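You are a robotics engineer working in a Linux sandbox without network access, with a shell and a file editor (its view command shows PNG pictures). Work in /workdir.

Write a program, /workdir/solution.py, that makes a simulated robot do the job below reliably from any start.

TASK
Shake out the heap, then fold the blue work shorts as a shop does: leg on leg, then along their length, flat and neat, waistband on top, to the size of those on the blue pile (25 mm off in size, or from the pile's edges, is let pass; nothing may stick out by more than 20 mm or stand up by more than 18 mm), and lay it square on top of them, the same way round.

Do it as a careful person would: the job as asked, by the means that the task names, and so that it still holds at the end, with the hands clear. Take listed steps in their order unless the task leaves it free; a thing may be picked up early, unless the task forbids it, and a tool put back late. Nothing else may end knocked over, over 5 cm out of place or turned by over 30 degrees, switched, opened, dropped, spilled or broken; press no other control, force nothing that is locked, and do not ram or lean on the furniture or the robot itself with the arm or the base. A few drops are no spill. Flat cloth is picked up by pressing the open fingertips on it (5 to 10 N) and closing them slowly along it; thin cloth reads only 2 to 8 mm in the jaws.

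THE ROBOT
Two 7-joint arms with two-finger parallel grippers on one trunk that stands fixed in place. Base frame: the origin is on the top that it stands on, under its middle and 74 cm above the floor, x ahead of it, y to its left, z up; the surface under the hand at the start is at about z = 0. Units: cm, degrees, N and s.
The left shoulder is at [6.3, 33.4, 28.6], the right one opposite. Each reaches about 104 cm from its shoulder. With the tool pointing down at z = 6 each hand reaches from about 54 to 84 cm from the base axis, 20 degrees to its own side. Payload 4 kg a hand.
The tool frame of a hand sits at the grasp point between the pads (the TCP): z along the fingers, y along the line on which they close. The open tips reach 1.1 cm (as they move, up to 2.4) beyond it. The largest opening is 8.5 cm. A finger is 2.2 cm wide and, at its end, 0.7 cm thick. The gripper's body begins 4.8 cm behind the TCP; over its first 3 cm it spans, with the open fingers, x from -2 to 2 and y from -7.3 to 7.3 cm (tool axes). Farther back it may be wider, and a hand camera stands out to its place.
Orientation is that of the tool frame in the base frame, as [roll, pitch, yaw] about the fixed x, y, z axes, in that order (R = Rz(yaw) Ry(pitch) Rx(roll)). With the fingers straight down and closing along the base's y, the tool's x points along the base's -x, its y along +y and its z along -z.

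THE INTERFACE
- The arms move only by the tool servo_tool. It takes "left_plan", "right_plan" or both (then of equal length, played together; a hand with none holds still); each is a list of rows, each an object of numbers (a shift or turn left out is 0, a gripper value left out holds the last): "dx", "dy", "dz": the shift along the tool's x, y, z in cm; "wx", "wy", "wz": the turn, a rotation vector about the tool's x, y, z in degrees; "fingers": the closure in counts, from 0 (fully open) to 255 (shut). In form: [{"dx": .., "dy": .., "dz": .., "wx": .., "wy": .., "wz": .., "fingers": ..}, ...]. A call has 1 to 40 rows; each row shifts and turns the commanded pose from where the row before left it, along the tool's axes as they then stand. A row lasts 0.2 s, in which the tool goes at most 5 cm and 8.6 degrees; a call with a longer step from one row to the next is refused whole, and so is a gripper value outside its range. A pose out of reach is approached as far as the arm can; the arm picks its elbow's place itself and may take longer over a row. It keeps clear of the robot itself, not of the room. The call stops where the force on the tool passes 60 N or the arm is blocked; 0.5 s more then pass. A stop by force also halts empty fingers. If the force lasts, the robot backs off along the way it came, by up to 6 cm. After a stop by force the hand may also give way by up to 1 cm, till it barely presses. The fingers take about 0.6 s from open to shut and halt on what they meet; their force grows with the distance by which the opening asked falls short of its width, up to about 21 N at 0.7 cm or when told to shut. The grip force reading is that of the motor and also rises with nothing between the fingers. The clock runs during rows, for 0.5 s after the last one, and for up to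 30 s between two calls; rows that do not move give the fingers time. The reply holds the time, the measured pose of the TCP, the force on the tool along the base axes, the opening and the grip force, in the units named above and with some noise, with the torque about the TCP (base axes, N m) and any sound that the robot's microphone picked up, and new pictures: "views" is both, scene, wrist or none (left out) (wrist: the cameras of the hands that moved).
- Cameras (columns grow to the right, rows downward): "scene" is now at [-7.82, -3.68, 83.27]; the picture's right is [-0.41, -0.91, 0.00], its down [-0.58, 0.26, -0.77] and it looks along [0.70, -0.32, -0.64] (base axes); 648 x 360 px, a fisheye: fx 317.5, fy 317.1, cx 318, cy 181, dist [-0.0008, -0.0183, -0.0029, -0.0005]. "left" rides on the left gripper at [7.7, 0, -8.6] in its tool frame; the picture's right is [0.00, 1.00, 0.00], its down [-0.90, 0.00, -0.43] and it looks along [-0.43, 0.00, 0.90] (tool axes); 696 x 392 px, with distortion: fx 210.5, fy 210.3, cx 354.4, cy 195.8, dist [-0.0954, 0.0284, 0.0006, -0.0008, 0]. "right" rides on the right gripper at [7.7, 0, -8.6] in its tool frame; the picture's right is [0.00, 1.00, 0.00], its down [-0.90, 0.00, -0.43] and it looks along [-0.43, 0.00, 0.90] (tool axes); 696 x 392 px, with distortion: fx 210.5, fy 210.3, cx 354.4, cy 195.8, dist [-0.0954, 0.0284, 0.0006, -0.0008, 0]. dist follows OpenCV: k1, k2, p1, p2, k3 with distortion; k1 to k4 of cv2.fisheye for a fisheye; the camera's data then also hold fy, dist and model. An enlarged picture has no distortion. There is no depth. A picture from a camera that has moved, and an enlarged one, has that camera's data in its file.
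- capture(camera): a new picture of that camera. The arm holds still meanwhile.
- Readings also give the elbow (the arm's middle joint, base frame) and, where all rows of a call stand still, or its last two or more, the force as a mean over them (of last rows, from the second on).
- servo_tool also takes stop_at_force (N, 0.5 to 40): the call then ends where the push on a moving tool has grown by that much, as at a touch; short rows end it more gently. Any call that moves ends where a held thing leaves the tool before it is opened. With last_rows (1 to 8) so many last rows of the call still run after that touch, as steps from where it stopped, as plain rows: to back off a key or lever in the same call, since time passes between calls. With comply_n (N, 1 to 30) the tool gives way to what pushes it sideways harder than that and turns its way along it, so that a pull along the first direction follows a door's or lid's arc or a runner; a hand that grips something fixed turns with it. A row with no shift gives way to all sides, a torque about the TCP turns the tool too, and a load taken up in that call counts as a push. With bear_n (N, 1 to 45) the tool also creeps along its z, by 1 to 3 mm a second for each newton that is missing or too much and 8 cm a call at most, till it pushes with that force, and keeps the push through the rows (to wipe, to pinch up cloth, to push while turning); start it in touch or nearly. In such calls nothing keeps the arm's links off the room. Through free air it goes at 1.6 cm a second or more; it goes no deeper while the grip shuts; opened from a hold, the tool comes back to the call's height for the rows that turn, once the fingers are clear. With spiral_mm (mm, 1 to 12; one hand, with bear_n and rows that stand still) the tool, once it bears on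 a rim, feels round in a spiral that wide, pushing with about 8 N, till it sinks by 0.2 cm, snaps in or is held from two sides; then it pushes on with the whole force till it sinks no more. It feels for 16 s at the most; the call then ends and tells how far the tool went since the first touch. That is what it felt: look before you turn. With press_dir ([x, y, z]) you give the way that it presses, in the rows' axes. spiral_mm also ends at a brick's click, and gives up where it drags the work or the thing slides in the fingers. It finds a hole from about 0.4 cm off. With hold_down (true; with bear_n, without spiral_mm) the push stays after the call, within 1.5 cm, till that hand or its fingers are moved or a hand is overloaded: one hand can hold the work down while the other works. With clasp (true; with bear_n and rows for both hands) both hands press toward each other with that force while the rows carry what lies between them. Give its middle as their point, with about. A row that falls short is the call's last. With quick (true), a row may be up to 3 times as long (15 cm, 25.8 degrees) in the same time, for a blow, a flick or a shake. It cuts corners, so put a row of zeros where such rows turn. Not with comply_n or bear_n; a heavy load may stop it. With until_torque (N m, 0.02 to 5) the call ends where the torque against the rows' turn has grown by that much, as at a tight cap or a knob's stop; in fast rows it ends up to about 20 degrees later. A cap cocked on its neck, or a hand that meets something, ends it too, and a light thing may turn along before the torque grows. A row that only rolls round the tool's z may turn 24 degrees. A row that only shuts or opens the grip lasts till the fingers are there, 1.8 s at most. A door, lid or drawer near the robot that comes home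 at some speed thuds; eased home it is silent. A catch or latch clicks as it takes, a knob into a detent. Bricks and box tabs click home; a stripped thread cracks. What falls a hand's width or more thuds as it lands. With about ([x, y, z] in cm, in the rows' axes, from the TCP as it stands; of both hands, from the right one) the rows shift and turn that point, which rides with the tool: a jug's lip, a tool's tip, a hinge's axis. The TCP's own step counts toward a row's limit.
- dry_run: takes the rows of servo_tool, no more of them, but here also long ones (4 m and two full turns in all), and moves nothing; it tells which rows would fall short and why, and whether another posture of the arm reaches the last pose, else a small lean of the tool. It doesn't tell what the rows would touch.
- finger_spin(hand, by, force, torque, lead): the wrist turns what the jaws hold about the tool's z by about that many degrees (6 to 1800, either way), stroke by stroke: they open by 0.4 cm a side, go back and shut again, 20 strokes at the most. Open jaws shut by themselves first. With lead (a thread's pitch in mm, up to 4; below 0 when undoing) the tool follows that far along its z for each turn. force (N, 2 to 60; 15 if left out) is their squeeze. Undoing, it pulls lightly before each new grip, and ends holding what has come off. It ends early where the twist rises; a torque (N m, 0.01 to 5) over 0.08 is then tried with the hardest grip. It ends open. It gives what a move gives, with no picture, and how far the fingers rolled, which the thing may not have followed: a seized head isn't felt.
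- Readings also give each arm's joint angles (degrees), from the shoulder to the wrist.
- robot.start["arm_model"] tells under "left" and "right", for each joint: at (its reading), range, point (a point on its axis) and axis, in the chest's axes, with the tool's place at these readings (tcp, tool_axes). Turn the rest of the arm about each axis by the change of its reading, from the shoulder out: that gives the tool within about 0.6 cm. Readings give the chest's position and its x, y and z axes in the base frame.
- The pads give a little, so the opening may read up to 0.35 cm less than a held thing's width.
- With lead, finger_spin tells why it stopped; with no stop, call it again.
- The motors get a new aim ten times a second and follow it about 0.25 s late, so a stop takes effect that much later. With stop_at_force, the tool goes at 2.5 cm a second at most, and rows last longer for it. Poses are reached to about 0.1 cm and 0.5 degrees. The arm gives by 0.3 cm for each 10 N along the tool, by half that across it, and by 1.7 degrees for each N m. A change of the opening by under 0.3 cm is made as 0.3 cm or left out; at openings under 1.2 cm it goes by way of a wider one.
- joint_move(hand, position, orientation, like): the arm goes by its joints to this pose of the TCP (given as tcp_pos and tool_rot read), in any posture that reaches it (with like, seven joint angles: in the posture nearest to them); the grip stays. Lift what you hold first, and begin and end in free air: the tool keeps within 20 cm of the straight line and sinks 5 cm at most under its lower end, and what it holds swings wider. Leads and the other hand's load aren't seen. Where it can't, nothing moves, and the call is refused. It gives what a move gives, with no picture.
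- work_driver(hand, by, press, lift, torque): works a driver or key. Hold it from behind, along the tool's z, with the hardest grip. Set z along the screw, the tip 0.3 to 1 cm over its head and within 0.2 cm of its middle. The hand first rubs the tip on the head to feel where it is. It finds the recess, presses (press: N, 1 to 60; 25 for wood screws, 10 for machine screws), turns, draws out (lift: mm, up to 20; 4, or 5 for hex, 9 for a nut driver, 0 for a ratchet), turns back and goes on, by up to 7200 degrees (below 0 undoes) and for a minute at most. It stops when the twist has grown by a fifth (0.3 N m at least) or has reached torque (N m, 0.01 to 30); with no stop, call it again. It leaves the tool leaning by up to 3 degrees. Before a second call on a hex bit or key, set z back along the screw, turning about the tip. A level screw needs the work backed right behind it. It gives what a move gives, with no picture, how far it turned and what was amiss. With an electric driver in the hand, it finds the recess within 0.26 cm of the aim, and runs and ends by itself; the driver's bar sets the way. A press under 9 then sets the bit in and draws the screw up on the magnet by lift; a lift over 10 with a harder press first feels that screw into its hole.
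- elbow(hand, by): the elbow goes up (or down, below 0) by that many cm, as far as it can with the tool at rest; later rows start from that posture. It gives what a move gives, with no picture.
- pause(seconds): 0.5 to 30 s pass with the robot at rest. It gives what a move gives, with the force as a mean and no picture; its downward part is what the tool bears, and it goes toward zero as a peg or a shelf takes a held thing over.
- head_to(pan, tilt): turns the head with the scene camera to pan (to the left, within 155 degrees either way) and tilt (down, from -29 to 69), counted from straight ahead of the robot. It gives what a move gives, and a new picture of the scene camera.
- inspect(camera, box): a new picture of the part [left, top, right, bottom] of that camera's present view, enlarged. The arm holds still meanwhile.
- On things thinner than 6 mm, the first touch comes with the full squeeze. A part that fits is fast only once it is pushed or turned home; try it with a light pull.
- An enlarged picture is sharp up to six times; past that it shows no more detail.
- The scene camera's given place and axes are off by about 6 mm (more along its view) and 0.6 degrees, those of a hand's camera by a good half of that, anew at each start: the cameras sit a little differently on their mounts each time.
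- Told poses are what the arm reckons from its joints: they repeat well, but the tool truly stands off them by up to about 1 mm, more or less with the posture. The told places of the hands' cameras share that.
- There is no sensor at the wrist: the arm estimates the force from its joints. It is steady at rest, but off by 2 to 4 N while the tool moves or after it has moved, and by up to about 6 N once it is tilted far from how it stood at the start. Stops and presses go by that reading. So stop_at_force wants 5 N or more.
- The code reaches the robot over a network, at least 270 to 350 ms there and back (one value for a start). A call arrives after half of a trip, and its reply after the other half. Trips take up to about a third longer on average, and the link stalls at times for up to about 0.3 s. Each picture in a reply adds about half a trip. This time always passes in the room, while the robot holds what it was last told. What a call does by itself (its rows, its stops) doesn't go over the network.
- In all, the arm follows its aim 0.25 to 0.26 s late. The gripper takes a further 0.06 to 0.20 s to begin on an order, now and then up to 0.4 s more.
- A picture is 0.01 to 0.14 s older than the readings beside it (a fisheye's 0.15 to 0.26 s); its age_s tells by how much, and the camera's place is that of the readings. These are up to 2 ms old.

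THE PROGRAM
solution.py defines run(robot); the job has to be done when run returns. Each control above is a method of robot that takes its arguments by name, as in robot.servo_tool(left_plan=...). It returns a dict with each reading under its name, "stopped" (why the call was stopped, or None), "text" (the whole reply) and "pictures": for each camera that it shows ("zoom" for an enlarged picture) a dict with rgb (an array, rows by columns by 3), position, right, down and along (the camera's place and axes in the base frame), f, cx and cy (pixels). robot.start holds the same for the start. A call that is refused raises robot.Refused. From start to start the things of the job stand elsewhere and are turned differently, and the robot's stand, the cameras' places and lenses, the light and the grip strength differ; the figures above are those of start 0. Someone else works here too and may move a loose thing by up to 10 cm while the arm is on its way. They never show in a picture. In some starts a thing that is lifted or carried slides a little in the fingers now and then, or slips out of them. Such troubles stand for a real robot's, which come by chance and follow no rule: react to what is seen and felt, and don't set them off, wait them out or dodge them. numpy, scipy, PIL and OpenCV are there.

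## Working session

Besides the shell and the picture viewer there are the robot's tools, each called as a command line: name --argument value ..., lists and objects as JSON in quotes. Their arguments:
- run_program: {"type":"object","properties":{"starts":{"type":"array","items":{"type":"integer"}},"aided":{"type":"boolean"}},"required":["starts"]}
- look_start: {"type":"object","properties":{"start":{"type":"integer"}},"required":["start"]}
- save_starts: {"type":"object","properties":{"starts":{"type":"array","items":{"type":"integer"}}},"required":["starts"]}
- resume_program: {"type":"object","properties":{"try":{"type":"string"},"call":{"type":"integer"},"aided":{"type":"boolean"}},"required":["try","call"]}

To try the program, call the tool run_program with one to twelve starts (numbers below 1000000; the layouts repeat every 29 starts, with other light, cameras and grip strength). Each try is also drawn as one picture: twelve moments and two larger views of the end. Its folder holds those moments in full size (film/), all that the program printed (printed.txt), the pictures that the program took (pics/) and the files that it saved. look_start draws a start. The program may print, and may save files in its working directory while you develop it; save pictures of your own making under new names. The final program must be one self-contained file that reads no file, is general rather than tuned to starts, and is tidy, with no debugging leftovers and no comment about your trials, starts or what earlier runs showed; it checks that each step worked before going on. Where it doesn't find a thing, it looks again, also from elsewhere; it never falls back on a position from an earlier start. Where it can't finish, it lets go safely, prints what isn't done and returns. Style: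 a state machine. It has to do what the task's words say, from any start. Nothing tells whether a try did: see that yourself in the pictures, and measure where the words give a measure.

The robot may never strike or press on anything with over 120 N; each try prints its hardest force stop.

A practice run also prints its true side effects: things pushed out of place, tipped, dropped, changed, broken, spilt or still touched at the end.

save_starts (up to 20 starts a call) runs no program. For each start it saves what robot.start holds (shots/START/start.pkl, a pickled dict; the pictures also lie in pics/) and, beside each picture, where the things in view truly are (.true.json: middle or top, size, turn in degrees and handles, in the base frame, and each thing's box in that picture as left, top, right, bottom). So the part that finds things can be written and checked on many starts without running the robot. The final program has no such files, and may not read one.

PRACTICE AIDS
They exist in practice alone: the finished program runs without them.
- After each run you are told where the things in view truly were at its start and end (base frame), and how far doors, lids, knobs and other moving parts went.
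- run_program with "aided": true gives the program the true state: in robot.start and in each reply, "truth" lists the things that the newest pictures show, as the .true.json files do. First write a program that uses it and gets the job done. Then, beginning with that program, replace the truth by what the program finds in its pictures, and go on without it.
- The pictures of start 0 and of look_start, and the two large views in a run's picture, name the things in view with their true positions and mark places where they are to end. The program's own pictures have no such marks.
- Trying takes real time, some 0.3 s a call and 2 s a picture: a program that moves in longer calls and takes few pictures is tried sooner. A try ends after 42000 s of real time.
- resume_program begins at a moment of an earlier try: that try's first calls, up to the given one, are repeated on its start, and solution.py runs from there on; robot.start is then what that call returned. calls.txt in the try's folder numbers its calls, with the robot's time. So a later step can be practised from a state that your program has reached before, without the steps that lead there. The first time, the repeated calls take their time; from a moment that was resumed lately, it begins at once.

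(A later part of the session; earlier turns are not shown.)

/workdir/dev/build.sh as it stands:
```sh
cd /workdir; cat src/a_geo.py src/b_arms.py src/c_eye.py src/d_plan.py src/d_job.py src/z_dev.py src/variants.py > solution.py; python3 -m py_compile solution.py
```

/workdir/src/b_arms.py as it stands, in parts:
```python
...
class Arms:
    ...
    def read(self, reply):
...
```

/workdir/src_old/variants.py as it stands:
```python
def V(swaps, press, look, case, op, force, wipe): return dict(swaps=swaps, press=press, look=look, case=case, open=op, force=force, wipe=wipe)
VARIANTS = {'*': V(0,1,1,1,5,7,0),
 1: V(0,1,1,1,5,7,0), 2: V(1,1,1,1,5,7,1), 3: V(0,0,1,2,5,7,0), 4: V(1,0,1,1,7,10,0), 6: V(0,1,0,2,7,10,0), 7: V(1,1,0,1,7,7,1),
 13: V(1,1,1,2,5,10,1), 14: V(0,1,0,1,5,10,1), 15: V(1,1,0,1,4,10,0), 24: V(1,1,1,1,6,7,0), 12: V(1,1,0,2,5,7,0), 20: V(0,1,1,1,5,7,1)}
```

```bash
cd /workdir; cat src/d_job.py src/z_dev.py src/variants.py; cat dev/mock.py
```

```text
# ---------------------------------------------------------------- the job

# Ways of laying hanging cloth: the hands' distance before the end, and their height.
PAIR_PATH = [(39, 46), (26, 39), (15, 29), (0, 13)]
OPEN_PATH = [(50, 46), (37, 40), (25, 31), (6, 7)]
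HALVED_PATH = [(33, 28), (20, 22.5), (9, 13.5), (4.5, 5.5)]
FOLD_PATH = [(35, 27), (28, 22.5), (21, 17.5), (13, 12.5), (4, 5)]

# The shorts, leg on leg: first axis from the waist to the hems, second axis from
# the middle fold to the side seams.
HALVED = np.array([(0, 0), (0, 18.5), (4, 18.5), (26, 26.3), (45.5, 29), (45.5, 3), (26, 0)])
CROSS_FOLD = 26.6       # from the waist
FOLDED_WIDTH = 30.4


class Job:
    """The states of the job. Each does one step, checks it and names the next."""

    def __init__(self, robot):
        self.arms = Arms(robot)
        self.eye = Eye(robot, self.arms)
        self.random = np.random.default_rng(0)
        self.tries = {}

    def count(self, step, most):
        """Counts a try at a step, and gives up on it after the most."""
        self.tries[step] = self.tries.get(step, 0) + 1
        if self.tries[step] > most:
            self.tries[step] = 0
            raise Setback("%s didn't work in %d tries" % (step, most))

    def look_round(self):
        arms, eye = self.arms, self.eye
        arms.home()
        eye.aim(0, 52)
        eye.calibrate()
        arms.withdraw(fingers=0)
        eye.survey()
        if not eye.fit_pile(eye.view(PILE_TOP)):
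            raise Setback("the pile isn't in sight")
        eye.look_at_pile()
        self.plan = Plan(eye)
        return self.take_heap

    def take_heap(self):
        """Pinches the shorts, however they lie, near one of their ends."""
        arms, eye = self.arms, self.eye
        view = eye.view(1.5)
        mask = eye.shorts(view)
        inner = depth(mask)
        places = GRID[(inner > min(2.2, 0.7 * inner.max())) & (eye.on_wood > 3)]
        if not len(places):
            raise Setback("the shorts lie at the table's edge")
        costs = {hand: effort(hand, places) - dist(places, GRID[mask].mean(0))
                 + 4 * heading(self.random.uniform(0, 360)) @ (places - places.mean(0)).T / 15 for hand in HANDS}
        hand = min(HANDS, key=lambda hand: costs[hand].min() + 0.02 * dist(places.mean(0), shoulder(hand)[:2]))
        place = places[costs[hand].argmin()]
        grips = {hand: Grip(place, bearing(place - shoulder(hand)[:2]), 8.0)}
        show('heap', view, mask, [], grips)  #DEV
        arms.pinch(grips, over=0.3)
        arms.check_hold([hand])
        self.holder, self.by_corner = hand, False
        return self.take_tail

    def take_tail(self):
        """Shakes the shorts out from one hand, trails them and pinches their lowest corner."""
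        arms, eye, holder = self.arms, self.eye, self.holder
        picker, spot = OTHER[holder], self.plan.tail[holder]
        self.count("finding two far corners", 6)

        def above(u, z):
            return {holder: aloft(holder, spot.at(u, 0), z, bearing(spot.origin - shoulder(holder)[:2]))}

        arms.move(arms.lift(22), {**arms.lift(40, [holder]), picker: arms.rest_pose(picker)}, above(0, 79), step=8)
        arms.shake([holder], 10)
        arms.check_hold([holder])
        length = eye.hanging_length(holder)
        note('hang L %.1f' % length); tell()  #DEV
        low = np.clip(length - 26, 9, 20)
        arms.move(above(0, length + 2), above(12, length - 4), above(length - low + 7, low), step=7)
        arms.check_hold([holder])
        view = eye.around([spot.at(4, 0), spot.at(20, 0)], 22)
        mask = eye.shorts(view)
        grips = choose_yaws({picker: tail_grip(mask, -spot.way)})
        show('tail', view, mask, [], grips)  #DEV
        if value_at(eye.room, grips[picker].place) < 1.5:
            return self.take_tail
        arms.pinch(grips)
        if not arms.holds(picker):
            return self.take_tail
        if self.by_corner and length > 53 and arms.span() > 42:
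            self.tries.clear()
            return self.lay_pair
        arms.move(arms.lift(12, [picker]))
        arms.let_go([holder])
        self.holder, self.by_corner = picker, True
        return self.take_tail

    def lay_pair(self):
        """Spreads the shorts by two far corners. These are both hems once the waistband lands last."""
        arms, eye, spot = self.arms, self.eye, self.plan.pair
        self.count("finding the waistband", 5)
        hold = Hold(arms, min(arms.span(), 52), yaw=-90)
        hold.carry(abreast(spot.at, -PAIR_PATH[0][0] + 6, 52), 56)
        arms.shake()
        hold.lay(spot.origin, spot.way, PAIR_PATH)
        view = eye.around([spot.at(-25, 12), spot.at(-25, -12)], 22)
        mask = eye.shorts(view)
        self.waist = waist_corners(mask, spot.angle)
        if self.waist is not None:
            show('pair', view, mask, list(self.waist.values()))  #DEV
            arms.let_go()
            return self.lay_open
        grip = tail_grip(mask, -spot.way)
        hand = min(HANDS, key=lambda hand: dist(grip.place, arms.xy(hand)))
        show('apex', view, mask, [], {hand: grip})  #DEV
        if value_at(eye.room, grip.place) > 1.5:
            arms.let_go([hand])
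            arms.pinch(choose_yaws({hand: grip}))
        return self.lay_pair

    def lay_open(self):
        """Shakes the shorts out by the corners of the waistband and lays them open."""
        arms, eye, spot = self.arms, self.eye, self.plan.open
        self.count("laying the shorts open", 4)
        width = dist(*self.waist.values())
        angle = bearing(self.waist["left"] - self.waist["right"]) - 90
        grips = {}
        for hand, corner in self.waist.items():
            inward = -SIDE[hand] * heading(angle + 90)
            if VAR['wgrip'] == 'diag':
                yaw = angle - 35 * SIDE[hand]
                grips[hand] = Grip(corner + 2.5 * heading(yaw), yaw, 5.0, 1.7 * inward)
            else:
                grips[hand] = Grip(corner + 2.2 * inward + 1.9 * heading(angle), angle, 4.4, 1.8 * inward)
        arms.pinch(choose_yaws(grips, abreast(spot.at, 2, 31)))
        arms.check_hold()
        hold = Hold(arms, arms.span() + np.clip(WAIST - width - 0.6, 0, 1.5))
        hold.carry(abreast(spot.at, OPEN_PATH[0][0] - 16, 31), 56)
        arms.shake()
        side_look(self, 'whang')  #DEV
        hold.lay(spot.at(1, 0), -spot.way, OPEN_PATH + [(0, VAR['wend'])])
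        hold.release({hand: VAR['wsweep'] * SIDE[hand] * heading(spot.angle + 90) for hand in HANDS}, 4.0)
        arms.withdraw()
        return self.check_open

    def check_open(self):
        eye, spot = self.eye, self.plan.open
        view = eye.around([spot.at(u, v) for u in (8, 38) for v in (-14, 14)], 16)
        mask = eye.shorts(view)
        self.waist = waist_corners(mask, spot.angle)
        show('open', view, mask, list((self.waist or {}).values()))  #DEV
        if self.waist is None:
            raise Setback("the waistband doesn't lie straight")
        middle = (self.waist["left"] + self.waist["right"]) / 2
        angle = bearing(self.waist["left"] - self.waist["right"]) - 90
        gap = leg_gap(mask, view, middle, angle)
        edge = np.median(profile(local(GRID[mask], middle, angle), np.arange(-3, 3.1, 0.5)))
        log('gap', edge, gap[::12].round(1).tolist(), gap[-1:].round(1).tolist())  #DEV
        if (dist(*self.waist.values()) < WAIST - 3 or len(gap) < 40 or gap[0, 0] > 34
                or not LENGTH - 5 < gap[-1, 0] - edge < LENGTH + 3 or np.ptp(gap[-12, 1:]) > 13):
            return self.lay_open
        self.lying = Spot(placed((edge, 0), middle, angle), angle)
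        self.gap = gap - [edge, 0, 0]
        return self.lay_halved

    def lay_halved(self):
        """Hangs the shorts by their middle line, so that leg meets leg, and lays them flat."""
        arms, spot, lying, gap = self.arms, self.plan.halved, self.lying, self.gap
        waist_hand = self.plan.waist_hand
        hem_hand = OTHER[waist_hand]
        widths, middles = gap[:, 2] - gap[:, 1], gap[:, 1:].mean(1)
        hem = len(gap) - 13
        grips = {waist_hand: Grip(lying.at(2.0, 0), lying.angle, VAR['nopen']),
                 hem_hand: Grip(lying.at(gap[hem, 0], middles[hem]), lying.angle, min(widths[hem] + 3.4, 8.5))}
        choose_yaws(grips, endwise(spot.at, 0, waist_hand))
        if widths[hem] > 5:
            first = abs(widths[:hem] - 6.3).argmin()
            stroke = Grip(lying.at(gap[first, 0], middles[first]), grips[hem_hand].yaw, 8.5,
                          rest=max(2.5, 8.7 - widths[first]))
            arms.pinch({hem_hand: stroke}, force=6)
            arms.move({hem_hand: raised(arms.poses[hem_hand], 1.5)}, arms.lift(8, [hem_hand]),
                      fingers=closure(stroke.rest + 0.7))
            grips[hem_hand].opening = 6.0
        arms.pinch(grips)
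        arms.check_hold()
        hold = Hold(arms, arms.span() + np.clip(LENGTH - gap[-1, 0] - 0.4, 0, 2) + VAR['hstretch'])
        hold.carry(endwise(spot.at, HALVED_PATH[0][0] - 10, waist_hand), 38)
        arms.shake(stroke=7)
        side_look(self, 'hhang')  #DEV
        way = heading(spot.angle - 90)
        hold.lay(spot.at(LENGTH / 2 - 0.5, 2), way, HALVED_PATH + [(0, VAR['hend'])])
        hold.release(dict.fromkeys(HANDS, VAR['hsweep'] * way), 3.5)
        arms.withdraw()
        return self.check_halved

    def check_halved(self):
        eye, spot = self.eye, self.plan.halved
        view = eye.around(placed(HALVED, spot.origin, spot.angle), 9)
        mask = eye.shorts(view)
        misfit, origin, angle = fit_outline(HALVED, mask, view.hidden | eye.pile_mask,
                                            [np.r_[spot.origin, spot.angle]])
        log('halved', round(misfit, 3), origin.round(1), round(angle, 1), 'area', area(mask))  #DEV
        show('halved', view, mask, [], None, placed(HALVED, origin, angle))  #DEV
        if misfit > VAR['hfit']:
            raise Setback("leg doesn't lie on leg")
        points = local(GRID[mask], origin, angle)
        waist = np.median(profile(points, np.arange(3, 16, 0.5)))
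        fold = np.median(profile(points[:, ::-1], np.arange(3, 26, 0.5)))
        self.lying = Spot(placed((waist, fold), origin, angle), angle)
        self.points = points - (waist, fold)
        eye.look_at_pile()
        return self.lay_on_pile

    def lay_on_pile(self):
        """Lifts the shorts by their cross fold and lays them on the pile, waistband on top."""
        arms, lying, points = self.arms, self.lying, self.points
        line = points[abs(points[:, 0] - CROSS_FOLD) < 1.2, 1]
        ends = {"left": np.percentile(line, 99.5), "right": np.percentile(line, 0.5)}
        hem = points[points[:, 1] + 0.3 * points[:, 0] > np.percentile(points[:, 1] + 0.3 * points[:, 0], 99.8)].mean(0)
        skew = np.clip((FOLDED_WIDTH - hem[1]) / (2 * max(hem[0] - CROSS_FOLD, 8)), -0.03, 0.07)
        marks = {hand: np.array([CROSS_FOLD + skew * (v - 13), v - 2.2 * SIDE[hand]]) for hand, v in ends.items()}
        log('fold', ends, hem, skew)  #DEV
        centre, angle = self.eye.pile
        goal = Spot(placed((-FOLDED_WIDTH / 2, 13.7), centre, angle), angle - 90)
        places = {hand: goal.at(u - VAR['fback'], v) for hand, (u, v) in marks.items()}
        grips = {hand: Grip(lying.at(*mark), lying.angle + 90 - np.degrees(skew), VAR['fopen'])
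                 for hand, mark in marks.items()}
        arms.pinch(choose_yaws(grips, places), over=0.4, force=9)
        arms.check_hold()
        hold = Hold(arms, arms.span() + np.clip(26.6 - ends["left"] + ends["right"], 0.3, 1.5))
        way = heading(bearing(places["left"] - places["right"]) - 90)
        hold.carry({hand: place - FOLD_PATH[0][0] * way for hand, place in places.items()}, 37)
        arms.shake(stroke=6)
        side_look(self, 'fhang')  #DEV
        hold.lay((places["left"] + places["right"]) / 2, way, FOLD_PATH + [(0, VAR['fend'])], PILE_TOP)
        hold.release(dict.fromkeys(HANDS, VAR['fsweep'] * way), 3.5)
        self.goal = goal
        arms.withdraw(); final_look(self, 'placed')  #DEV
        return self.pat_flat

    def pat_flat(self):
        """Presses the folds and the waistband flat with the fingertips."""
        arms, goal = self.arms, self.goal
        rounds = [{"left": (CROSS_FOLD - 1.5, 23), "right": (CROSS_FOLD - 1.5, 4)},
                  {"left": (CROSS_FOLD - 1.5, 14)},
                  {"left": (12, 25), "right": (13, 3.5)},
                  {"left": (2.5, 15)}, {"right": (2.5, 3)}]
        for marks in rounds:
            grips = choose_yaws({hand: Grip(goal.at(*mark), goal.angle, 3.5) for hand, mark in marks.items()})
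            low = {hand: level(hand, grip.place, PILE_TOP + 0.7, grip.yaw) for hand, grip in grips.items()}
            aside = {hand: aloft(hand, goal.at(marks[OTHER[hand]][0], marks[OTHER[hand]][1] + 22 * SIDE[hand]), 14, goal.angle)
                     for hand in HANDS if hand not in marks}
            start = arms.lift(10)
            above = {**aside, **{hand: raised(pose, 6) for hand, pose in low.items()}}
            arms.move(start, *arms.swing(start, above), low, low, low, above, step=7, fingers=closure(3.5))
        arms.withdraw()
        final_look(self, 'final')  #DEV
        return None

    def recover(self):
        """Goes on from a hand that still holds the shorts, or else from the heap."""
        arms = self.arms
        holders = [hand for hand in HANDS if arms.holds(hand)]
        if not holders:
            arms.let_go()
            arms.withdraw()
            return self.take_heap
        self.holder, self.by_corner = holders[0], False
        arms.let_go([OTHER[self.holder]])
        return self.take_tail


def run(robot):
    job = Job(robot)
    begin(job)  #DEV
    state, setbacks = job.look_round, 0
    while state is not None:
        try:
            log('==', state.__name__)  #DEV
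            state = state()
        except Setback as setback:
            log('SETBACK', setback); note('setback')  #DEV
            setbacks += 1
            state = job.recover
        if setbacks > 3 or job.arms.reply['time'] > VAR['limit'] and state in (job.take_tail, job.lay_pair, job.lay_open, job.recover): return  #DEV


# ---- development hooks
import os, time, traceback
_D = {'n': 0, 't0': time.time(), 'truth': None, 'f': None}
def log(*a):
    _D['f'] = _D['f'] or open('log.txt', 'w'); _D['f'].write(' '.join(map(str, a)) + '\n'); _D['f'].flush()
def seen_truth(reply):
    for t in reply.get('truth') or []:
        if t['name'] == 'blue work shorts': _D['truth'] = t
def note(tag):
    L = _D['job'].arms.reply; P = _D['job'].arms.poses
    log(tag, 't', L['time'], 'cpu', round(time.time() - _D['t0']), *[f"| {h[0]} {P[h].round(1).tolist()} F{np.round(L[h+'_ft_force']).astype(int).tolist()} w{L[h+'_width']} J{np.round(L[h+'_joint angles']).astype(int).tolist()}".replace(', ', ',') for h in HANDS])
def tell():
    t = _D['truth']
    if t: log('   T', t['own_corners'], 'neck', t['neck'], 'top', t['top_z'], 'open', t['lies_open'], 'box', [c[:2] for c in t['corners']])
def show(tag, view, mask, pts=(), grips=None, poly=None, z=0.5):
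    _D['n'] += 1; p = view.picture; S = 2
    G = cv2.resize(GRID.astype('f4'), None, fx=S, fy=S, interpolation=cv2.INTER_LINEAR)
    im, ok = sample(p, p['rgb'], lifted(G, z)); im = np.clip(im * (125 / np.median(im[ok])), 0, 255).astype('u1')
    c = lambda q: tuple(int(v) for v in cell(q) * S + 0.5)
    if mask is not None:
        cv2.drawContours(im, [k * S for k in cv2.findContours(mask.astype('u1'), 0, 1)[0]], -1, (0, 200, 0), 1)
    for q in pts: cv2.circle(im, c(q), 4, (255, 0, 255), 1)
    for g in (grips or {}).values():
        q, yaw = g.place, g.yaw
        for s in (1, -1):
            m = q + s * g.opening / 2 * heading(yaw + 90); cv2.line(im, c(m - 1.1 * heading(yaw)), c(m + 1.1 * heading(yaw)), (255, 255, 255), 2)
    if poly is not None: cv2.polylines(im, [np.array([c(q) for q in poly])], True, (255, 80, 80), 1)
    if _D['truth']:
        for i, q in enumerate(_D['truth']['own_corners']): cv2.circle(im, c(q[:2]), 2, (255, 0, 0) if i < 2 else (255, 255, 0), -1)
    m = mask if mask is not None and mask.any() else filled(poly)
    mid = (GRID[m].min(0) + GRID[m].max(0)) / 2; x, y = c(mid); H = 280 if tag not in ('final', 'placed', 'pile') else 190
    im = cv2.copyMakeBorder(im, H, H, H, H, 0)[y:y + 2 * H, x:x + 2 * H]
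    cv2.imwrite('v%02d_%s.jpg' % (_D['n'], tag), im[..., ::-1]); note('show ' + tag); tell()
def side_look(job, tag):
    a = job.arms; mid = (a.poses['left'][:3] + a.poses['right'][:3]) / 2 - [0, 0, 12]
    p = job.eye.enlarged(mid + 24 * np.r_[np.eye(3), -np.eye(3)]); _D['n'] += 1
    cv2.imwrite('v%02d_%s.jpg' % (_D['n'], tag), p['rgb'][..., ::-1]); note(tag); tell()
def final_look(job, tag):
    c, a = job.eye.pile; v = job.eye.around([c], 27, z=4.2)
    show(tag, v, None, poly=placed([(-15.85, -13.9), (15.85, -13.9), (15.85, 13.9), (-15.85, 13.9)], c, a), z=4.2)
    t = _D['truth']
    if t:
        log('FINAL', tag, 'own', local(np.array(t['own_corners'] + [t['neck']])[:, :2], c, a).round(1).tolist(), 'z', [q[2] for q in t['own_corners']], 'top', t['top_z'], 'quad', local(np.array(t['corners'])[:, :2], c, a).round(1).tolist())
VAR = {}
def begin(job):
    _D['job'] = job; st = int(os.getcwd().split('start')[-1]); job.random = np.random.default_rng(st)
    VAR.update(VARIANTS.get(st, VARIANTS['*'])); log('VAR', VAR)
_run = run
def run(robot):
    try: _run(robot)
    except Exception: log(traceback.format_exc()); raise
BASE = dict(limit=230, wgrip='diag', wend=2.0, wsweep=3.0, nopen=4.5, hstretch=0.0, hend=2.0, hsweep=3.0, hfit=0.2, fopen=5.0, fback=1.8, fend=2.5, fsweep=0.0)
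VARIANTS = {'*': BASE}
"""Kinematic stand-in: checks row limits, reach and code paths with drawn pictures."""
import sys,os,pickle,glob,inspect as I; sys.path.insert(0,'/workdir/dev'); import cam
st=int(sys.argv[1]); d=f'/tmp/mock_start{st}'; os.makedirs(d,exist_ok=True); os.chdir(d)
for f in glob.glob('*.jpg'): os.remove(f)
exec(open('/workdir/solution.py').read())
TB=pickle.load(open('/workdir/dev/tables.pkl','rb'))[st%29]; PL=pickle.load(open('/workdir/dev/piles.pkl','rb'))[st%29]
wide=cam.load(sorted(glob.glob(f'/workdir/runs/0[01]*_start{st%29}/pics/005_scene.png'))[-1])
S={'poly':None,'n':0}
OPEN=[(0,18.7),(26,27),(45.5,29),(45.5,4.5),(26,0),(45.5,-4.5),(45.5,-29),(26,-27),(0,-18.7)]
def shape():
    fr=[f for f in I.stack() if f.function in ('take_heap','take_tail','lay_pair','check_open','check_halved','look_round','lay_on_pile','pat_flat')][0]; job=_D['job']; who=fr.function
    P=lambda s,sp: placed(s,sp.origin,sp.angle)
    if who=='take_tail': return P([(1,0),(9,6),(40,8),(40,-8),(9,-6)],job.plan.tail[job.holder])
    if who=='lay_pair':
        return P([(-23,18.5),(0,26),(0,-26),(-23,-18.5)] if job.tries.get('finding the waistband',0)>1 else [(-28,13*(-1)**st),(0,26),(0,-26)],job.plan.pair)
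    if who=='check_open': return P(OPEN,job.plan.open)
    if who=='check_halved': return P(HALVED,job.plan.halved)
    if who in ('lay_on_pile','pat_flat'): return placed(FOLDED,PL[:2],PL[2])
    return placed([(-48,-9),(-28,-9),(-26,10),(-48,8)],PL[:2],round(PL[2]/45)*45)
Eye.hanging_length=lambda s,h: 62.0 if _D['job'].by_corner else 45.0
class Refused(Exception): pass
class Robot:
    Refused=Refused
    def __init__(s):
        s.p={h:np.array([40.,30*SIDE[h],30]) for h in HANDS}; s.R={h:DOWN.copy() for h in HANDS}; s.w=dict.fromkeys(HANDS,8.5); s.t=0; s.start=s.rep(); s.taut=iter([65]+[38]*20)
    def rep(s,**k):
        r={'time':round(s.t,1),'stopped':None,'text':'','pictures':{},**k}
        for h in HANDS:
            r[h+'_tcp_pos']=s.p[h].tolist(); r[h+'_tool_rot']=Rotation.from_matrix(s.R[h]).as_euler('xyz',degrees=True).tolist(); r[h+'_width']=s.w[h]; r[h+'_ft_force']=[0,0,0]; r[h+'_joint angles']=[-SIDE[h]*bearing(s.p[h]-shoulder(h)),0,0,0,0,0,0]
            w=s.p[h]-31*s.R[h][:,2]-shoulder(h); D=np.linalg.norm(w); e=np.arctan2(w[2],np.hypot(*w[:2]))+np.arccos(np.clip((42.1**2+D*D-31.4**2)/(2*42.1*D),-1,1))
            r[h+'_elbow']=shoulder(h)+42.1*np.r_[np.cos(e)*unit(w[:2]),np.sin(e)]
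        return r
    def servo_tool(s,left_plan=None,right_plan=None,quick=False,stop_at_force=None,**k):
        P={h:p for h,p in (('left',left_plan),('right',right_plan)) if p}; n={len(p) for p in P.values()}; assert len(n)==1 and 1<=min(n)<=40,n
        lim=next(s.taut) if stop_at_force else 999; worst=0; gap=99; roll=0
        for i in range(min(n)):
            for h,p in P.items():
                r=p[i]; dd=np.array([r.get(x,0) for x in ('dx','dy','dz')]); w=np.array([r.get(x,0) for x in ('wx','wy','wz')]); m=3 if quick else 1
                assert np.linalg.norm(dd)<=5*m and np.linalg.norm(w)<=8.6*m,(i,h,dd,w)
                s.p[h]=s.p[h]+s.R[h]@dd; s.R[h]=s.R[h]@Rotation.from_rotvec(w,degrees=True).as_matrix()
                if 'fingers' in r: assert 0<=r['fingers']<=255; s.w[h]=max(0.8,8.5*(1-r['fingers']/255))
                a=s.R[h][:,2]; worst=max(worst,float(strain(h,s.p[h]+TIP*a,np.degrees(np.arccos(np.clip(-a[2],-1,1)))*unit(a[:2]))))
                out=bearing(s.p[h]-31*a-shoulder(h)); x=s.R[h][:,0]; lean=np.degrees(np.arccos(np.clip(-a[2],-1,1)))*unit(a[:2]); yw=bearing((tool_axes([0,0,0,0,*lean])@DOWN).T@x)
                roll=max(roll,abs(wrap(yw-out)))
            s.t+=0.2
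            A=Arms.__new__(Arms); A.reply=s.rep(); pts={h:[(x,r) for a,b,r in A.limbs([h]) for x in np.linspace(a,b,6)] for h in HANDS}
            gap=min(gap,min(dist(x,y)-r-q for x,r in pts['left'] for y,q in pts['right']))
            if dist(s.p['left'],s.p['right'])>lim: break
        if worst>1 or gap<2 or roll>135: log('  MOCK strain %.1f gap %.1f roll %.0f'%(worst,gap,roll),[f.function for f in I.stack()[2:5]],s.p['left'].round(),s.p['right'].round())
        s.t+=0.9; return s.rep()
    def joint_move(s,hand,position,orientation,like=None):
        s.p[hand]=np.array(position); s.R[hand]=Rotation.from_euler('xyz',orientation,degrees=True).as_matrix(); s.t+=6; return s.rep()
    def draw(s,p):
        im=np.full(p['rgb'].shape,(120,100,80),'u1')
        def poly(P,z,c):
            uv,ok=project(p,lifted(outline(np.asarray(P,float),1),z)); cv2.fillPoly(im,[np.round(np.clip(uv,-2000,2000)*8).astype('i4')],c,shift=3)
        poly(TB,0,(200,150,90)); poly(placed(FOLDED,PL[:2],PL[2]),3.2,(80,85,100))
        poly(shape(),0.5,(80,85,100)); return dict(p,rgb=im)
    def head_to(s,pan,tilt): return s.rep(pictures={'scene':s.draw(wide)})
    def capture(s,camera):
        if camera=='scene': return s.rep(pictures={camera:s.draw(wide)})
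        R=s.R[camera]; p=dict(rgb=np.zeros((392,696,3),'u1'),position=s.p[camera]+R@[7.7,0,-8.6],right=R@[0,1,0],down=R@[-.9,0,-.43],along=R@[-.43,0,.9],f=210,cx=348,cy=196)
        return s.rep(pictures={camera:s.draw(p)})
    def inspect(s,camera,box):
        assert box[2]>box[0] and box[3]>box[1]
        r=cam.ray(wide,[[(box[0]+box[2])/2,(box[1]+box[3])/2],[box[0],box[1]]]); a=r[0]; rt=unit(np.cross(wide['down'],a))
        p=dict(rgb=np.zeros((648,648,3),'u1'),position=np.array(wide['position']),along=a,right=rt,down=np.cross(a,rt),f=324*317/(max(box[2]-box[0],box[3]-box[1])/2),cx=324,cy=324)
        return {'pictures':{'zoom':s.draw(p)}}
run(Robot()); print(st,open('log.txt').read() if len(sys.argv)>2 else ''.join(l for l in open('log.txt') if l.startswith(('plan','  MOCK','SETB','Trace'))))
```

```bash
cd /workdir; python3 - <<'E'
s=open('dev/mock.py').read()
s=s.replace("'lay_on_pile','pat_flat')][0]","'lay_on_pile','pat_flat','lay_open','lay_halved','recover','check_done')][0]")
open('dev/mock.py','w').write(s)
E
sh dev/build.sh; time python3 dev/mock.py 2 v 2>&1 | cut -c1-220
```

```text
2 VAR {'limit': 230, 'wgrip': 'diag', 'wend': 2.0, 'wsweep': 3.0, 'nopen': 4.5, 'hstretch': 0.0, 'hend': 2.0, 'hsweep': 3.0, 'hfit': 0.2, 'fopen': 5.0, 'fback': 1.8, 'fend': 2.5, 'fsweep': 0.0}
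== look_round
calib 0 [0. 0. 0. 0. 0. 0.]
pile 0.059 [57.1 22.9] 102.1
pile 0.045 [57.5 22.9] 102.0
plan left ([30.0, -10.0], 80.0, 1.4) ([41.0, -6.0], -40.0, 1.9) ([68.0, -8.0], 25.0, 0.1) ([26.0, 9.0], -35.0, 2.8) ([20.0, -12.0], -35.0, 0.5)
== take_heap
show heap t 18.5 cpu 7 | l [40.0,56.0,26.0,-0.0,-0.0,0.0] F[0,0,0] w8.5 J[-34,0,0,0,0,0,0] | r [40.0,-56.0,26.0,-0.0,0.0,0.0] F[0,0,0] w8.5 J[-34,0,0,0,0,0,0]
pinch t 24.7 cpu 8 | l [40.0,56.0,26.0,-0.0,-0.0,0.0] F[0,0,0] w8.5 J[-34,0,0,0,0,0,0] | r [62.5,-22.3,0.8,10.8,0.0,-0.0] F[0,0,0] w0.8 J[11,0,0,0,0,0,0]
== take_tail
hang L 45.0 t 30.3 cpu 8 | l [40.0,56.0,26.0,0.0,0.0,-0.0] F[0,0,0] w8.5 J[-34,0,0,0,0,0,0] | r [41.0,-6.0,79.0,37.6,45.1,34.8] F[0,0,0] w0.8 J[38,0,0,0,0,0,0]
show tail t 33.6 cpu 8 | l [40.0,56.0,26.0,0.0,0.0,-0.0] F[0,0,0] w8.5 J[-34,0,0,0,0,0,0] | r [66.3,-27.2,19.0,37.6,0.0,-0.0] F[0,0,0] w0.8 J[5,0,0,0,0,0,0]
pinch t 40.2 cpu 8 | l [44.3,-8.8,0.5,-39.2,-0.0,-0.0] F[0,0,0] w0.8 J[48,0,0,0,0,0,0] | r [66.3,-27.2,19.0,37.6,0.0,-0.0] F[0,0,0] w0.8 J[5,0,0,0,0,0,0]
== take_tail
hang L 62.0 t 48.6 cpu 9 | l [30.5,-10.5,79.0,-60.6,29.4,-52.3] F[0,0,0] w0.8 J[61,0,0,0,0,0,0] | r [40.0,-56.0,26.0,0.0,0.0,-0.0] F[0,0,0] w5.0 J[-34,0,0,0,0,0,0]
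show tail t 52.1 cpu 9 | l [39.0,37.8,20.0,-60.6,-0.0,0.0] F[0,0,0] w0.8 J[-8,0,0,0,0,0,0] | r [40.0,-56.0,26.0,0.0,0.0,-0.0] F[0,0,0] w5.0 J[-34,0,0,0,0,0,0]
pinch t 58.3 cpu 10 | l [39.0,37.8,20.0,-60.6,-0.0,0.0] F[0,0,0] w0.8 J[-8,0,0,0,0,0,0] | r [31.2,-6.5,0.5,79.0,0.0,-0.0] F[0,0,0] w0.8 J[46,0,0,0,0,0,0]
== lay_pair
waist width 45.9 angle 61
show apex t 67.4 cpu 10 | l [57.6,14.7,13.0,25.0,0.0,-0.0] F[0,0,0] w0.8 J[19,0,0,0,0,0,0] | r [78.4,-29.7,13.0,25.0,8.0,0.4] F[0,0,0] w0.8 J[3,0,0,0,0,0,0]
pinch t 74.1 cpu 11 | l [40.3,-6.9,0.5,10.7,0.0,-0.0] F[0,0,0] w0.8 J[49,0,0,0,0,0,0] | r [78.4,-29.7,13.0,25.0,8.0,0.4] F[0,0,0] w0.8 J[3,0,0,0,0,0,0]
== lay_pair
waist width 36.6 angle 25
  edge [-0.3 -0.2 -0.1 -0.   0.1]
show pair t 82.8 cpu 11 | l [58.3,13.4,13.0,25.0,0.0,-0.0] F[0,0,0] w0.8 J[21,0,0,0,0,0,0] | r [77.7,-28.4,13.0,25.0,7.0,0.4] F[0,0,0] w0.8 J[4,0,0,0,0,0,0]
== lay_open
pinch t 89.5 cpu 12 | l [42.9,-2.5,0.5,-10.4,-0.0,-0.0] F[0,0,0] w0.8 J[44,0,0,0,0,0,0] | r [55.6,-30.0,0.5,59.6,-0.0,-0.0] F[0,0,0] w0.8 J[3,0,0,0,0,0,0]
whang t 94.7 cpu 12 | l [62.6,2.0,56.0,-70.0,32.5,-17.8] F[0,0,0] w0.8 J[29,0,0,0,0,0,0] | r [45.1,-23.0,56.0,-0.0,17.4,4.5] F[0,0,0] w0.8 J[14,0,0,0,0,0,0]
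  MOCK strain 2.8 gap 14.5 roll 69 ['release', 'lay_open', 'run'] [37. 23.  4.] [16. -7.  4.]
  MOCK strain 2.3 gap 20.1 roll 69 ['move', 'withdraw', 'lay_open'] [40. 56. 28.] [ 40. -56.  28.]
== check_open
waist width 37.0 angle -35
  edge [-0.4 -0.3 -0.2 -0.1 -0. ]
show open t 103.8 cpu 13 | l [40.0,56.0,26.0,-0.0,-0.0,-0.0] F[0,0,0] w4.0 J[-34,0,0,0,0,0,0] | r [40.0,-56.0,26.0,-0.0,0.0,-0.0] F[0,0,0] w4.0 J[-34,0,0,0,0,0,0]
gap -0.22954117764219095 [[26.2, -0.5, 0.2], [29.2, -1.0, 1.0], [32.2, -1.8, 1.5], [35.2, -2.5, 2.2], [38.2, -3.2, 3.0], [41.2, -4.0, 3.5], [44.2, -4.8, 4.2]] [[45.0, -5.8, 4.5]]
== lay_halved
pinch t 110.0 cpu 13 | l [40.0,56.0,26.0,-0.0,-0.0,-0.0] F[0,0,0] w4.0 J[-34,0,0,0,0,0,0] | r [57.7,-13.0,0.5,-34.5,-0.0,-0.0] F[0,0,0] w2.4999999999999996 J[21,0,0,0,0,0,0]
pinch t 117.5 cpu 13 | l [27.7,7.7,0.5,-34.5,-0.0,-0.0] F[0,0,0] w0.8 J[49,0,0,0,0,0,0] | r [60.7,-15.3,0.5,-34.5,-0.0,-0.0] F[0,0,0] w0.8 J[18,0,0,0,0,0,0]
hhang t 121.9 cpu 13 | l [35.0,5.6,38.0,-34.6,0.0,0.0] F[0,0,0] w0.8 J[43,0,0,0,0,0,0] | r [68.0,-17.5,38.0,-34.6,12.6,3.1] F[0,0,0] w0.8 J[14,0,0,0,0,0,0]
== check_halved
halved 0.024 [ 20. -12.] -35.0 area 1067.1875
show halved t 130.0 cpu 14 | l [40.0,56.0,26.0,0.0,0.0,-0.0] F[0,0,0] w3.5 J[-34,0,0,0,0,0,0] | r [40.0,-56.0,26.0,0.0,0.0,-0.0] F[0,0,0] w3.5 J[-34,0,0,0,0,0,0]
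pile 0.037 [57.5 22.9] 102.1
== lay_on_pile
fold {'left': np.float64(26.01280958258266), 'right': np.float64(0.20676789231770715)} [44.12780014 28.11209514] 0.06526503153395725
pinch t 136.6 cpu 15 | l [56.3,-8.2,0.9,51.3,0.0,-0.0] F[0,0,0] w0.8 J[39,0,0,0,0,0,0] | r [42.7,-24.8,0.9,51.3,0.0,-0.0] F[0,0,0] w0.8 J[13,0,0,0,0,0,0]
fhang t 141.8 cpu 15 | l [32.6,29.6,37.0,98.4,0.0,0.0] F[0,0,0] w0.8 J[7,0,0,0,0,0,0] | r [35.6,7.5,37.0,98.4,-0.0,-0.0] F[0,0,0] w0.8 J[54,0,0,0,0,0,0]
show placed t 149.7 cpu 16 | l [40.0,56.0,26.0,0.0,-0.0,-0.0] F[0,0,0] w3.5 J[-34,0,0,0,0,0,0] | r [40.0,-56.0,26.0,-0.0,0.0,0.0] F[0,0,0] w3.5 J[-34,0,0,0,0,0,0]
== pat_flat
show final t 168.1 cpu 17 | l [40.0,56.0,26.0,0.0,0.0,0.0] F[0,0,0] w3.5 J[-34,0,0,0,0,0,0] | r [40.0,-56.0,26.0,-0.0,-0.0,-0.0] F[0,0,0] w3.5 J[-34,0,0,0,0,0,0]

real	0m17.428s
user	0m16.716s
sys	0m1.005s
```

```bash
cd /workdir; nproc; for s in 0 1 3 4 6 7 9 11 12 13 14 15 17 19 20 22 24 25 28; do echo $s; done | xargs -P 4 -I{} sh -c 'OMP_NUM_THREADS=1 python3 dev/mock.py {} > /tmp/mock{}.txt 2>&1'; for s in 0 1 3 4 6 7 9 11 12 13 14 15 17 19 20 22 24 25 28; do cut -c1-200 /tmp/mock$s.txt; done
```

```text
2
0 plan right ([30.0, -20.0], 70.0, 1.9) ([32.0, 3.0], -70.0, 1.2) ([70.0, -16.0], 30.0, 0.1) ([32.0, -21.0], 65.0, 2.1) ([26.0, -16.0], 20.0, 5.3)
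  MOCK strain 19.5 gap 0.5 roll 91 ['move', 'lay', 'lay_on_pile'] [ 83. -14.   8.] [ 70. -31.   8.]
  MOCK strain 19.5 gap 0.5 roll 91 ['release', 'lay_on_pile', 'run'] [ 83. -14.   8.] [ 70. -31.   8.]
  MOCK strain 9.1 gap 2.2 roll 92 ['move', 'withdraw', 'lay_on_pile'] [40. 56. 28.] [ 40. -56.  28.]

1 plan left ([35.0, -22.0], 40.0, 2.5) ([62.0, -6.0], -130.0, 6.4) ([64.0, -8.0], 25.0, 1.8) ([24.0, 9.0], -30.0, 3.1) ([16.0, -14.0], -25.0, 1.0)
  MOCK strain 2.7 gap 12.2 roll 63 ['release', 'lay_open', 'run'] [34. 23.  4.] [17. -7.  4.]
  MOCK strain 2.1 gap 18.2 roll 63 ['move', 'withdraw', 'lay_open'] [40. 56. 28.] [ 40. -56.  28.]

3 plan left ([30.0, -10.0], 80.0, 1.4) ([38.0, -2.0], -50.0, 1.6) ([74.0, -18.0], -5.0, 0.0) ([29.0, 9.0], -45.0, 1.6) ([22.0, -8.0], -45.0, 0.5)

4 plan left ([32.0, -16.0], 90.0, 2.5) ([44.0, -9.0], -40.0, 2.6) ([68.0, -8.0], 40.0, 0.3) ([30.0, -6.0], -10.0, 3.9) ([23.0, -15.0], -30.0, 0.4)
  MOCK strain 1.5 gap 13.5 roll 9 ['release', 'lay_open', 'run'] [35. 12.  4.] [ 29. -24.   5.]
  MOCK strain 1.0 gap 19.5 roll 34 ['move', 'withdraw', 'lay_open'] [40. 56. 28.] [ 40. -56.  28.]

6 plan left ([32.0, -10.0], 90.0, 1.7) ([44.0, -9.0], -40.0, 1.9) ([70.0, -9.0], 30.0, 0.2) ([26.0, -4.0], -5.0, 3.6) ([23.0, -15.0], -30.0, 0.4)
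  MOCK strain 1.5 gap 13.2 roll 5 ['release', 'lay_open', 'run'] [29. 14.  4.] [ 26. -22.   5.]

7 plan left ([30.0, -10.0], 80.0, 1.7) ([40.0, -8.0], -40.0, 2.5) ([68.0, -6.0], 40.0, 0.3) ([29.0, -3.0], -5.0, 3.3) ([23.0, -15.0], -30.0, 0.4)
  MOCK strain 1.3 gap 13.7 roll 5 ['release', 'lay_open', 'run'] [32. 15.  4.] [ 29. -21.   5.]

9 plan right ([32.0, -6.0], 90.0, 1.6) ([38.0, -2.0], -70.0, 1.2) ([70.0, -21.0], 30.0, 0.1) ([34.0, -22.0], 60.0, 1.4) ([40.0, -28.0], 45.0, 3.2)
  MOCK strain 1.7 gap 23.8 roll 71 ['release', 'lay_halved', 'run'] [70.  1.  4.] [ 42. -28.   4.]
  MOCK strain 1.9 gap 23.4 roll 71 ['move', 'withdraw', 'lay_halved'] [40. 56. 28.] [ 40. -56.  28.]
  MOCK strain 0.0 gap 4.9 roll 166 ['move', 'carry', 'lay_on_pile'] [65.  2. 39.] [ 48. -13.  39.]
  MOCK strain 0.0 gap 4.9 roll 166 ['shake', 'lay_on_pile', 'run'] [65.  2. 39.] [ 48. -13.  39.]
  MOCK strain 26.9 gap -10.1 roll 166 ['move', 'lay', 'lay_on_pile'] [ 86. -27.   8.] [ 71. -40.   8.]
  MOCK strain 26.9 gap -10.1 roll 134 ['release', 'lay_on_pile', 'run'] [ 86. -27.   8.] [ 71. -40.   8.]
  MOCK strain 18.9 gap -4.2 roll 134 ['move', 'withdraw', 'lay_on_pile'] [40. 56. 28.] [ 40. -56.  28.]

11 plan left ([30.0, -10.0], 70.0, 1.2) ([36.0, 0.0], -50.0, 1.6) ([66.0, 8.0], -10.0, 0.0) ([29.0, 10.0], -50.0, 1.7) ([22.0, -6.0], -45.0, 0.6)

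12 plan left ([30.0, -18.0], 80.0, 2.2) ([30.0, 9.0], -80.0, 1.4) ([64.0, -9.0], 15.0, 0.6) ([34.0, 8.0], -75.0, 5.3) ([17.0, -9.0], -70.0, 7.1)
SETBACK finding the waistband didn't work in 5 tries

13 plan left ([32.0, -24.0], 40.0, 2.7) ([41.0, -6.0], -50.0, 5.0) ([64.0, -8.0], 25.0, 2.0) ([23.0, -3.0], -10.0, 5.1) ([17.0, -14.0], -25.0, 0.8)
  MOCK strain 1.9 gap 11.3 roll 14 ['release', 'lay_open', 'run'] [27. 14.  4.] [ 22. -20.   5.]
  MOCK strain 1.5 gap 17.2 roll 34 ['move', 'withdraw', 'lay_open'] [40. 56. 28.] [ 40. -56.  28.]

14 plan left ([32.0, -10.0], 90.0, 1.7) ([41.0, -6.0], -40.0, 1.8) ([70.0, -9.0], 25.0, 0.0) ([29.0, 15.0], -35.0, 2.7) ([20.0, -14.0], -35.0, 0.5)

15 plan left ([30.0, -10.0], 80.0, 1.4) ([38.0, -2.0], -40.0, 1.8) ([66.0, -10.0], 10.0, 0.0) ([28.0, 4.0], -15.0, 2.7) ([20.0, -14.0], -25.0, 0.2)
  MOCK strain 2.2 gap 13.6 roll 28 ['release', 'lay_open', 'run'] [33. 22.  4.] [ 24. -13.   4.]
  MOCK strain 1.7 gap 19.6 roll 34 ['move', 'withdraw', 'lay_open'] [40. 56. 28.] [ 40. -56.  28.]

17 plan left ([30.0, -10.0], 70.0, 1.3) ([35.0, -2.0], -50.0, 1.7) ([65.0, 12.0], -10.0, 0.0) ([29.0, 9.0], -45.0, 2.3) ([22.0, -8.0], -45.0, 0.5)

19 plan right ([30.0, -9.0], 70.0, 1.2) ([40.0, 26.0], -100.0, 3.3) ([66.0, 22.0], -15.0, 0.3) ([29.0, 3.0], 50.0, 9.1) ([42.0, -9.0], 45.0, 0.1)
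  MOCK strain 2.6 gap 12.3 roll 51 ['release', 'lay_open', 'run'] [17. 16.  5.] [44. -8.  4.]
  MOCK strain 2.4 gap 16.5 roll 51 ['move', 'withdraw', 'lay_open'] [40. 56. 28.] [ 40. -56.  28.]
  MOCK strain 0.0 gap -4.2 roll 144 ['move', 'carry', 'lay_on_pile'] [ 4. 52. 39.] [19. 34. 39.]
  MOCK strain 0.0 gap -4.2 roll 144 ['shake', 'lay_on_pile', 'run'] [ 4. 52. 39.] [19. 34. 39.]
  MOCK strain 0.0 gap -3.5 roll 144 ['move', 'lay', 'lay_on_pile'] [31. 74.  8.] [44. 56.  8.]
  MOCK strain 0.0 gap 1.0 roll 32 ['move', 'pat_flat', 'run'] [21. 65. 12.] [35. 50. 12.]
  MOCK strain 0.0 gap 1.0 roll 32 ['move', 'pat_flat', 'run'] [21. 52. 12.] [36. 35. 16.]
  MOCK strain 0.0 gap 1.8 roll 32 ['move', 'pat_flat', 'run'] [14. 59. 16.] [29. 42. 13.]
  MOCK strain 0.0 gap 1.7 roll 34 ['move', 'withdraw', 'pat_flat'] [40. 56. 28.] [ 40. -56.  28.]

20 plan left ([34.0, -38.0], 100.0, 6.0) ([30.0, 4.0], -80.0, 1.4) ([60.0, -22.0], 5.0, 1.1) ([34.0, -2.0], -80.0, 7.9) ([16.0, 12.0], -50.0, 14.1)
  MOCK strain 1.0 gap 18.6 roll 69 ['move', 'carry', 'lay_pair'] [26. -8. 58.] [ 28. -42.  58.]
  MOCK strain 1.0 gap 23.2 roll 69 ['shake', 'lay_pair', 'run'] [26. -8. 58.] [ 28. -42.  58.]
SETBACK finding the waistband didn't work in 5 tries

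22 plan right ([35.0, 2.0], 100.0, 1.9) ([34.0, 2.0], -70.0, 1.2) ([70.0, -16.0], 30.0, 0.1) ([32.0, -21.0], 65.0, 1.8) ([29.0, -20.0], 25.0, 3.5)
  MOCK strain 1.1 gap 19.2 roll 93 ['move', 'carry', 'lay_pair'] [ 28. -11.  58.] [ 52. -54.  58.]
  MOCK strain 1.2 gap 19.3 roll 55 ['release', 'lay_halved', 'run'] [68. -2.  4.] [ 32. -19.   4.]
  MOCK strain 1.4 gap 19.0 roll 55 ['move', 'withdraw', 'lay_halved'] [40. 56. 28.] [ 40. -56.  28.]
  MOCK strain 0.0 gap 5.1 roll 152 ['move', 'carry', 'lay_on_pile'] [56.  6. 39.] [ 43. -13.  39.]
  MOCK strain 0.0 gap 5.7 roll 152 ['shake', 'lay_on_pile', 'run'] [56.  6. 39.] [ 43. -13.  39.]
  MOCK strain 21.8 gap 4.3 roll 152 ['move', 'lay', 'lay_on_pile'] [ 85. -14.   8.] [ 72. -32.   8.]
  MOCK strain 21.8 gap 4.3 roll 124 ['release', 'lay_on_pile', 'run'] [ 85. -14.   8.] [ 72. -32.   8.]
  MOCK strain 10.5 gap 4.6 roll 124 ['move', 'withdraw', 'lay_on_pile'] [40. 56. 28.] [ 40. -56.  28.]

24 plan left ([32.0, -9.0], 90.0, 1.7) ([40.0, -8.0], -40.0, 1.9) ([68.0, -6.0], 35.0, 0.2) ([28.0, 9.0], -25.0, 2.8) ([20.0, -14.0], -25.0, 0.5)
  MOCK strain 2.2 gap 14.3 roll 50 ['release', 'lay_open', 'run'] [36. 25.  4.] [21. -8.  4.]
  MOCK strain 1.7 gap 20.3 roll 50 ['move', 'withdraw', 'lay_open'] [40. 56. 28.] [ 40. -56.  28.]

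25 plan right ([30.0, -10.0], 70.0, 1.2) ([34.0, 21.0], -90.0, 2.4) ([70.0, 16.0], -20.0, 0.1) ([28.0, -3.0], 45.0, 4.7) ([44.0, -12.0], 45.0, 0.1)
  MOCK strain 2.9 gap 12.9 roll 56 ['release', 'lay_open', 'run'] [16. 11.  5.] [ 41. -15.   4.]
  MOCK strain 2.4 gap 17.9 roll 57 ['move', 'withdraw', 'lay_open'] [40. 56. 28.] [ 40. -56.  28.]
  MOCK strain 1.2 gap 5.0 roll 112 ['move', 'carry', 'lay_on_pile'] [ 7. 39. 39.] [25. 26. 39.]
  MOCK strain 1.2 gap 5.7 roll 112 ['shake', 'lay_on_pile', 'run'] [ 7. 39. 39.] [25. 26. 39.]
  MOCK strain 24.7 gap 6.1 roll 112 ['move', 'lay', 'lay_on_pile'] [27. 68.  8.] [47. 54.  8.]
  MOCK strain 24.7 gap 11.7 roll 93 ['release', 'lay_on_pile', 'run'] [27. 68.  8.] [47. 54.  8.]
  MOCK strain 14.3 gap 11.9 roll 93 ['move', 'withdraw', 'lay_on_pile'] [40. 56. 28.] [ 40. -56.  28.]

28 plan left ([30.0, -10.0], 70.0, 1.2) ([40.0, -3.0], -40.0, 1.8) ([66.0, 10.0], -15.0, 0.0) ([32.0, 20.0], -65.0, 1.8) ([22.0, -2.0], -50.0, 0.6)
```

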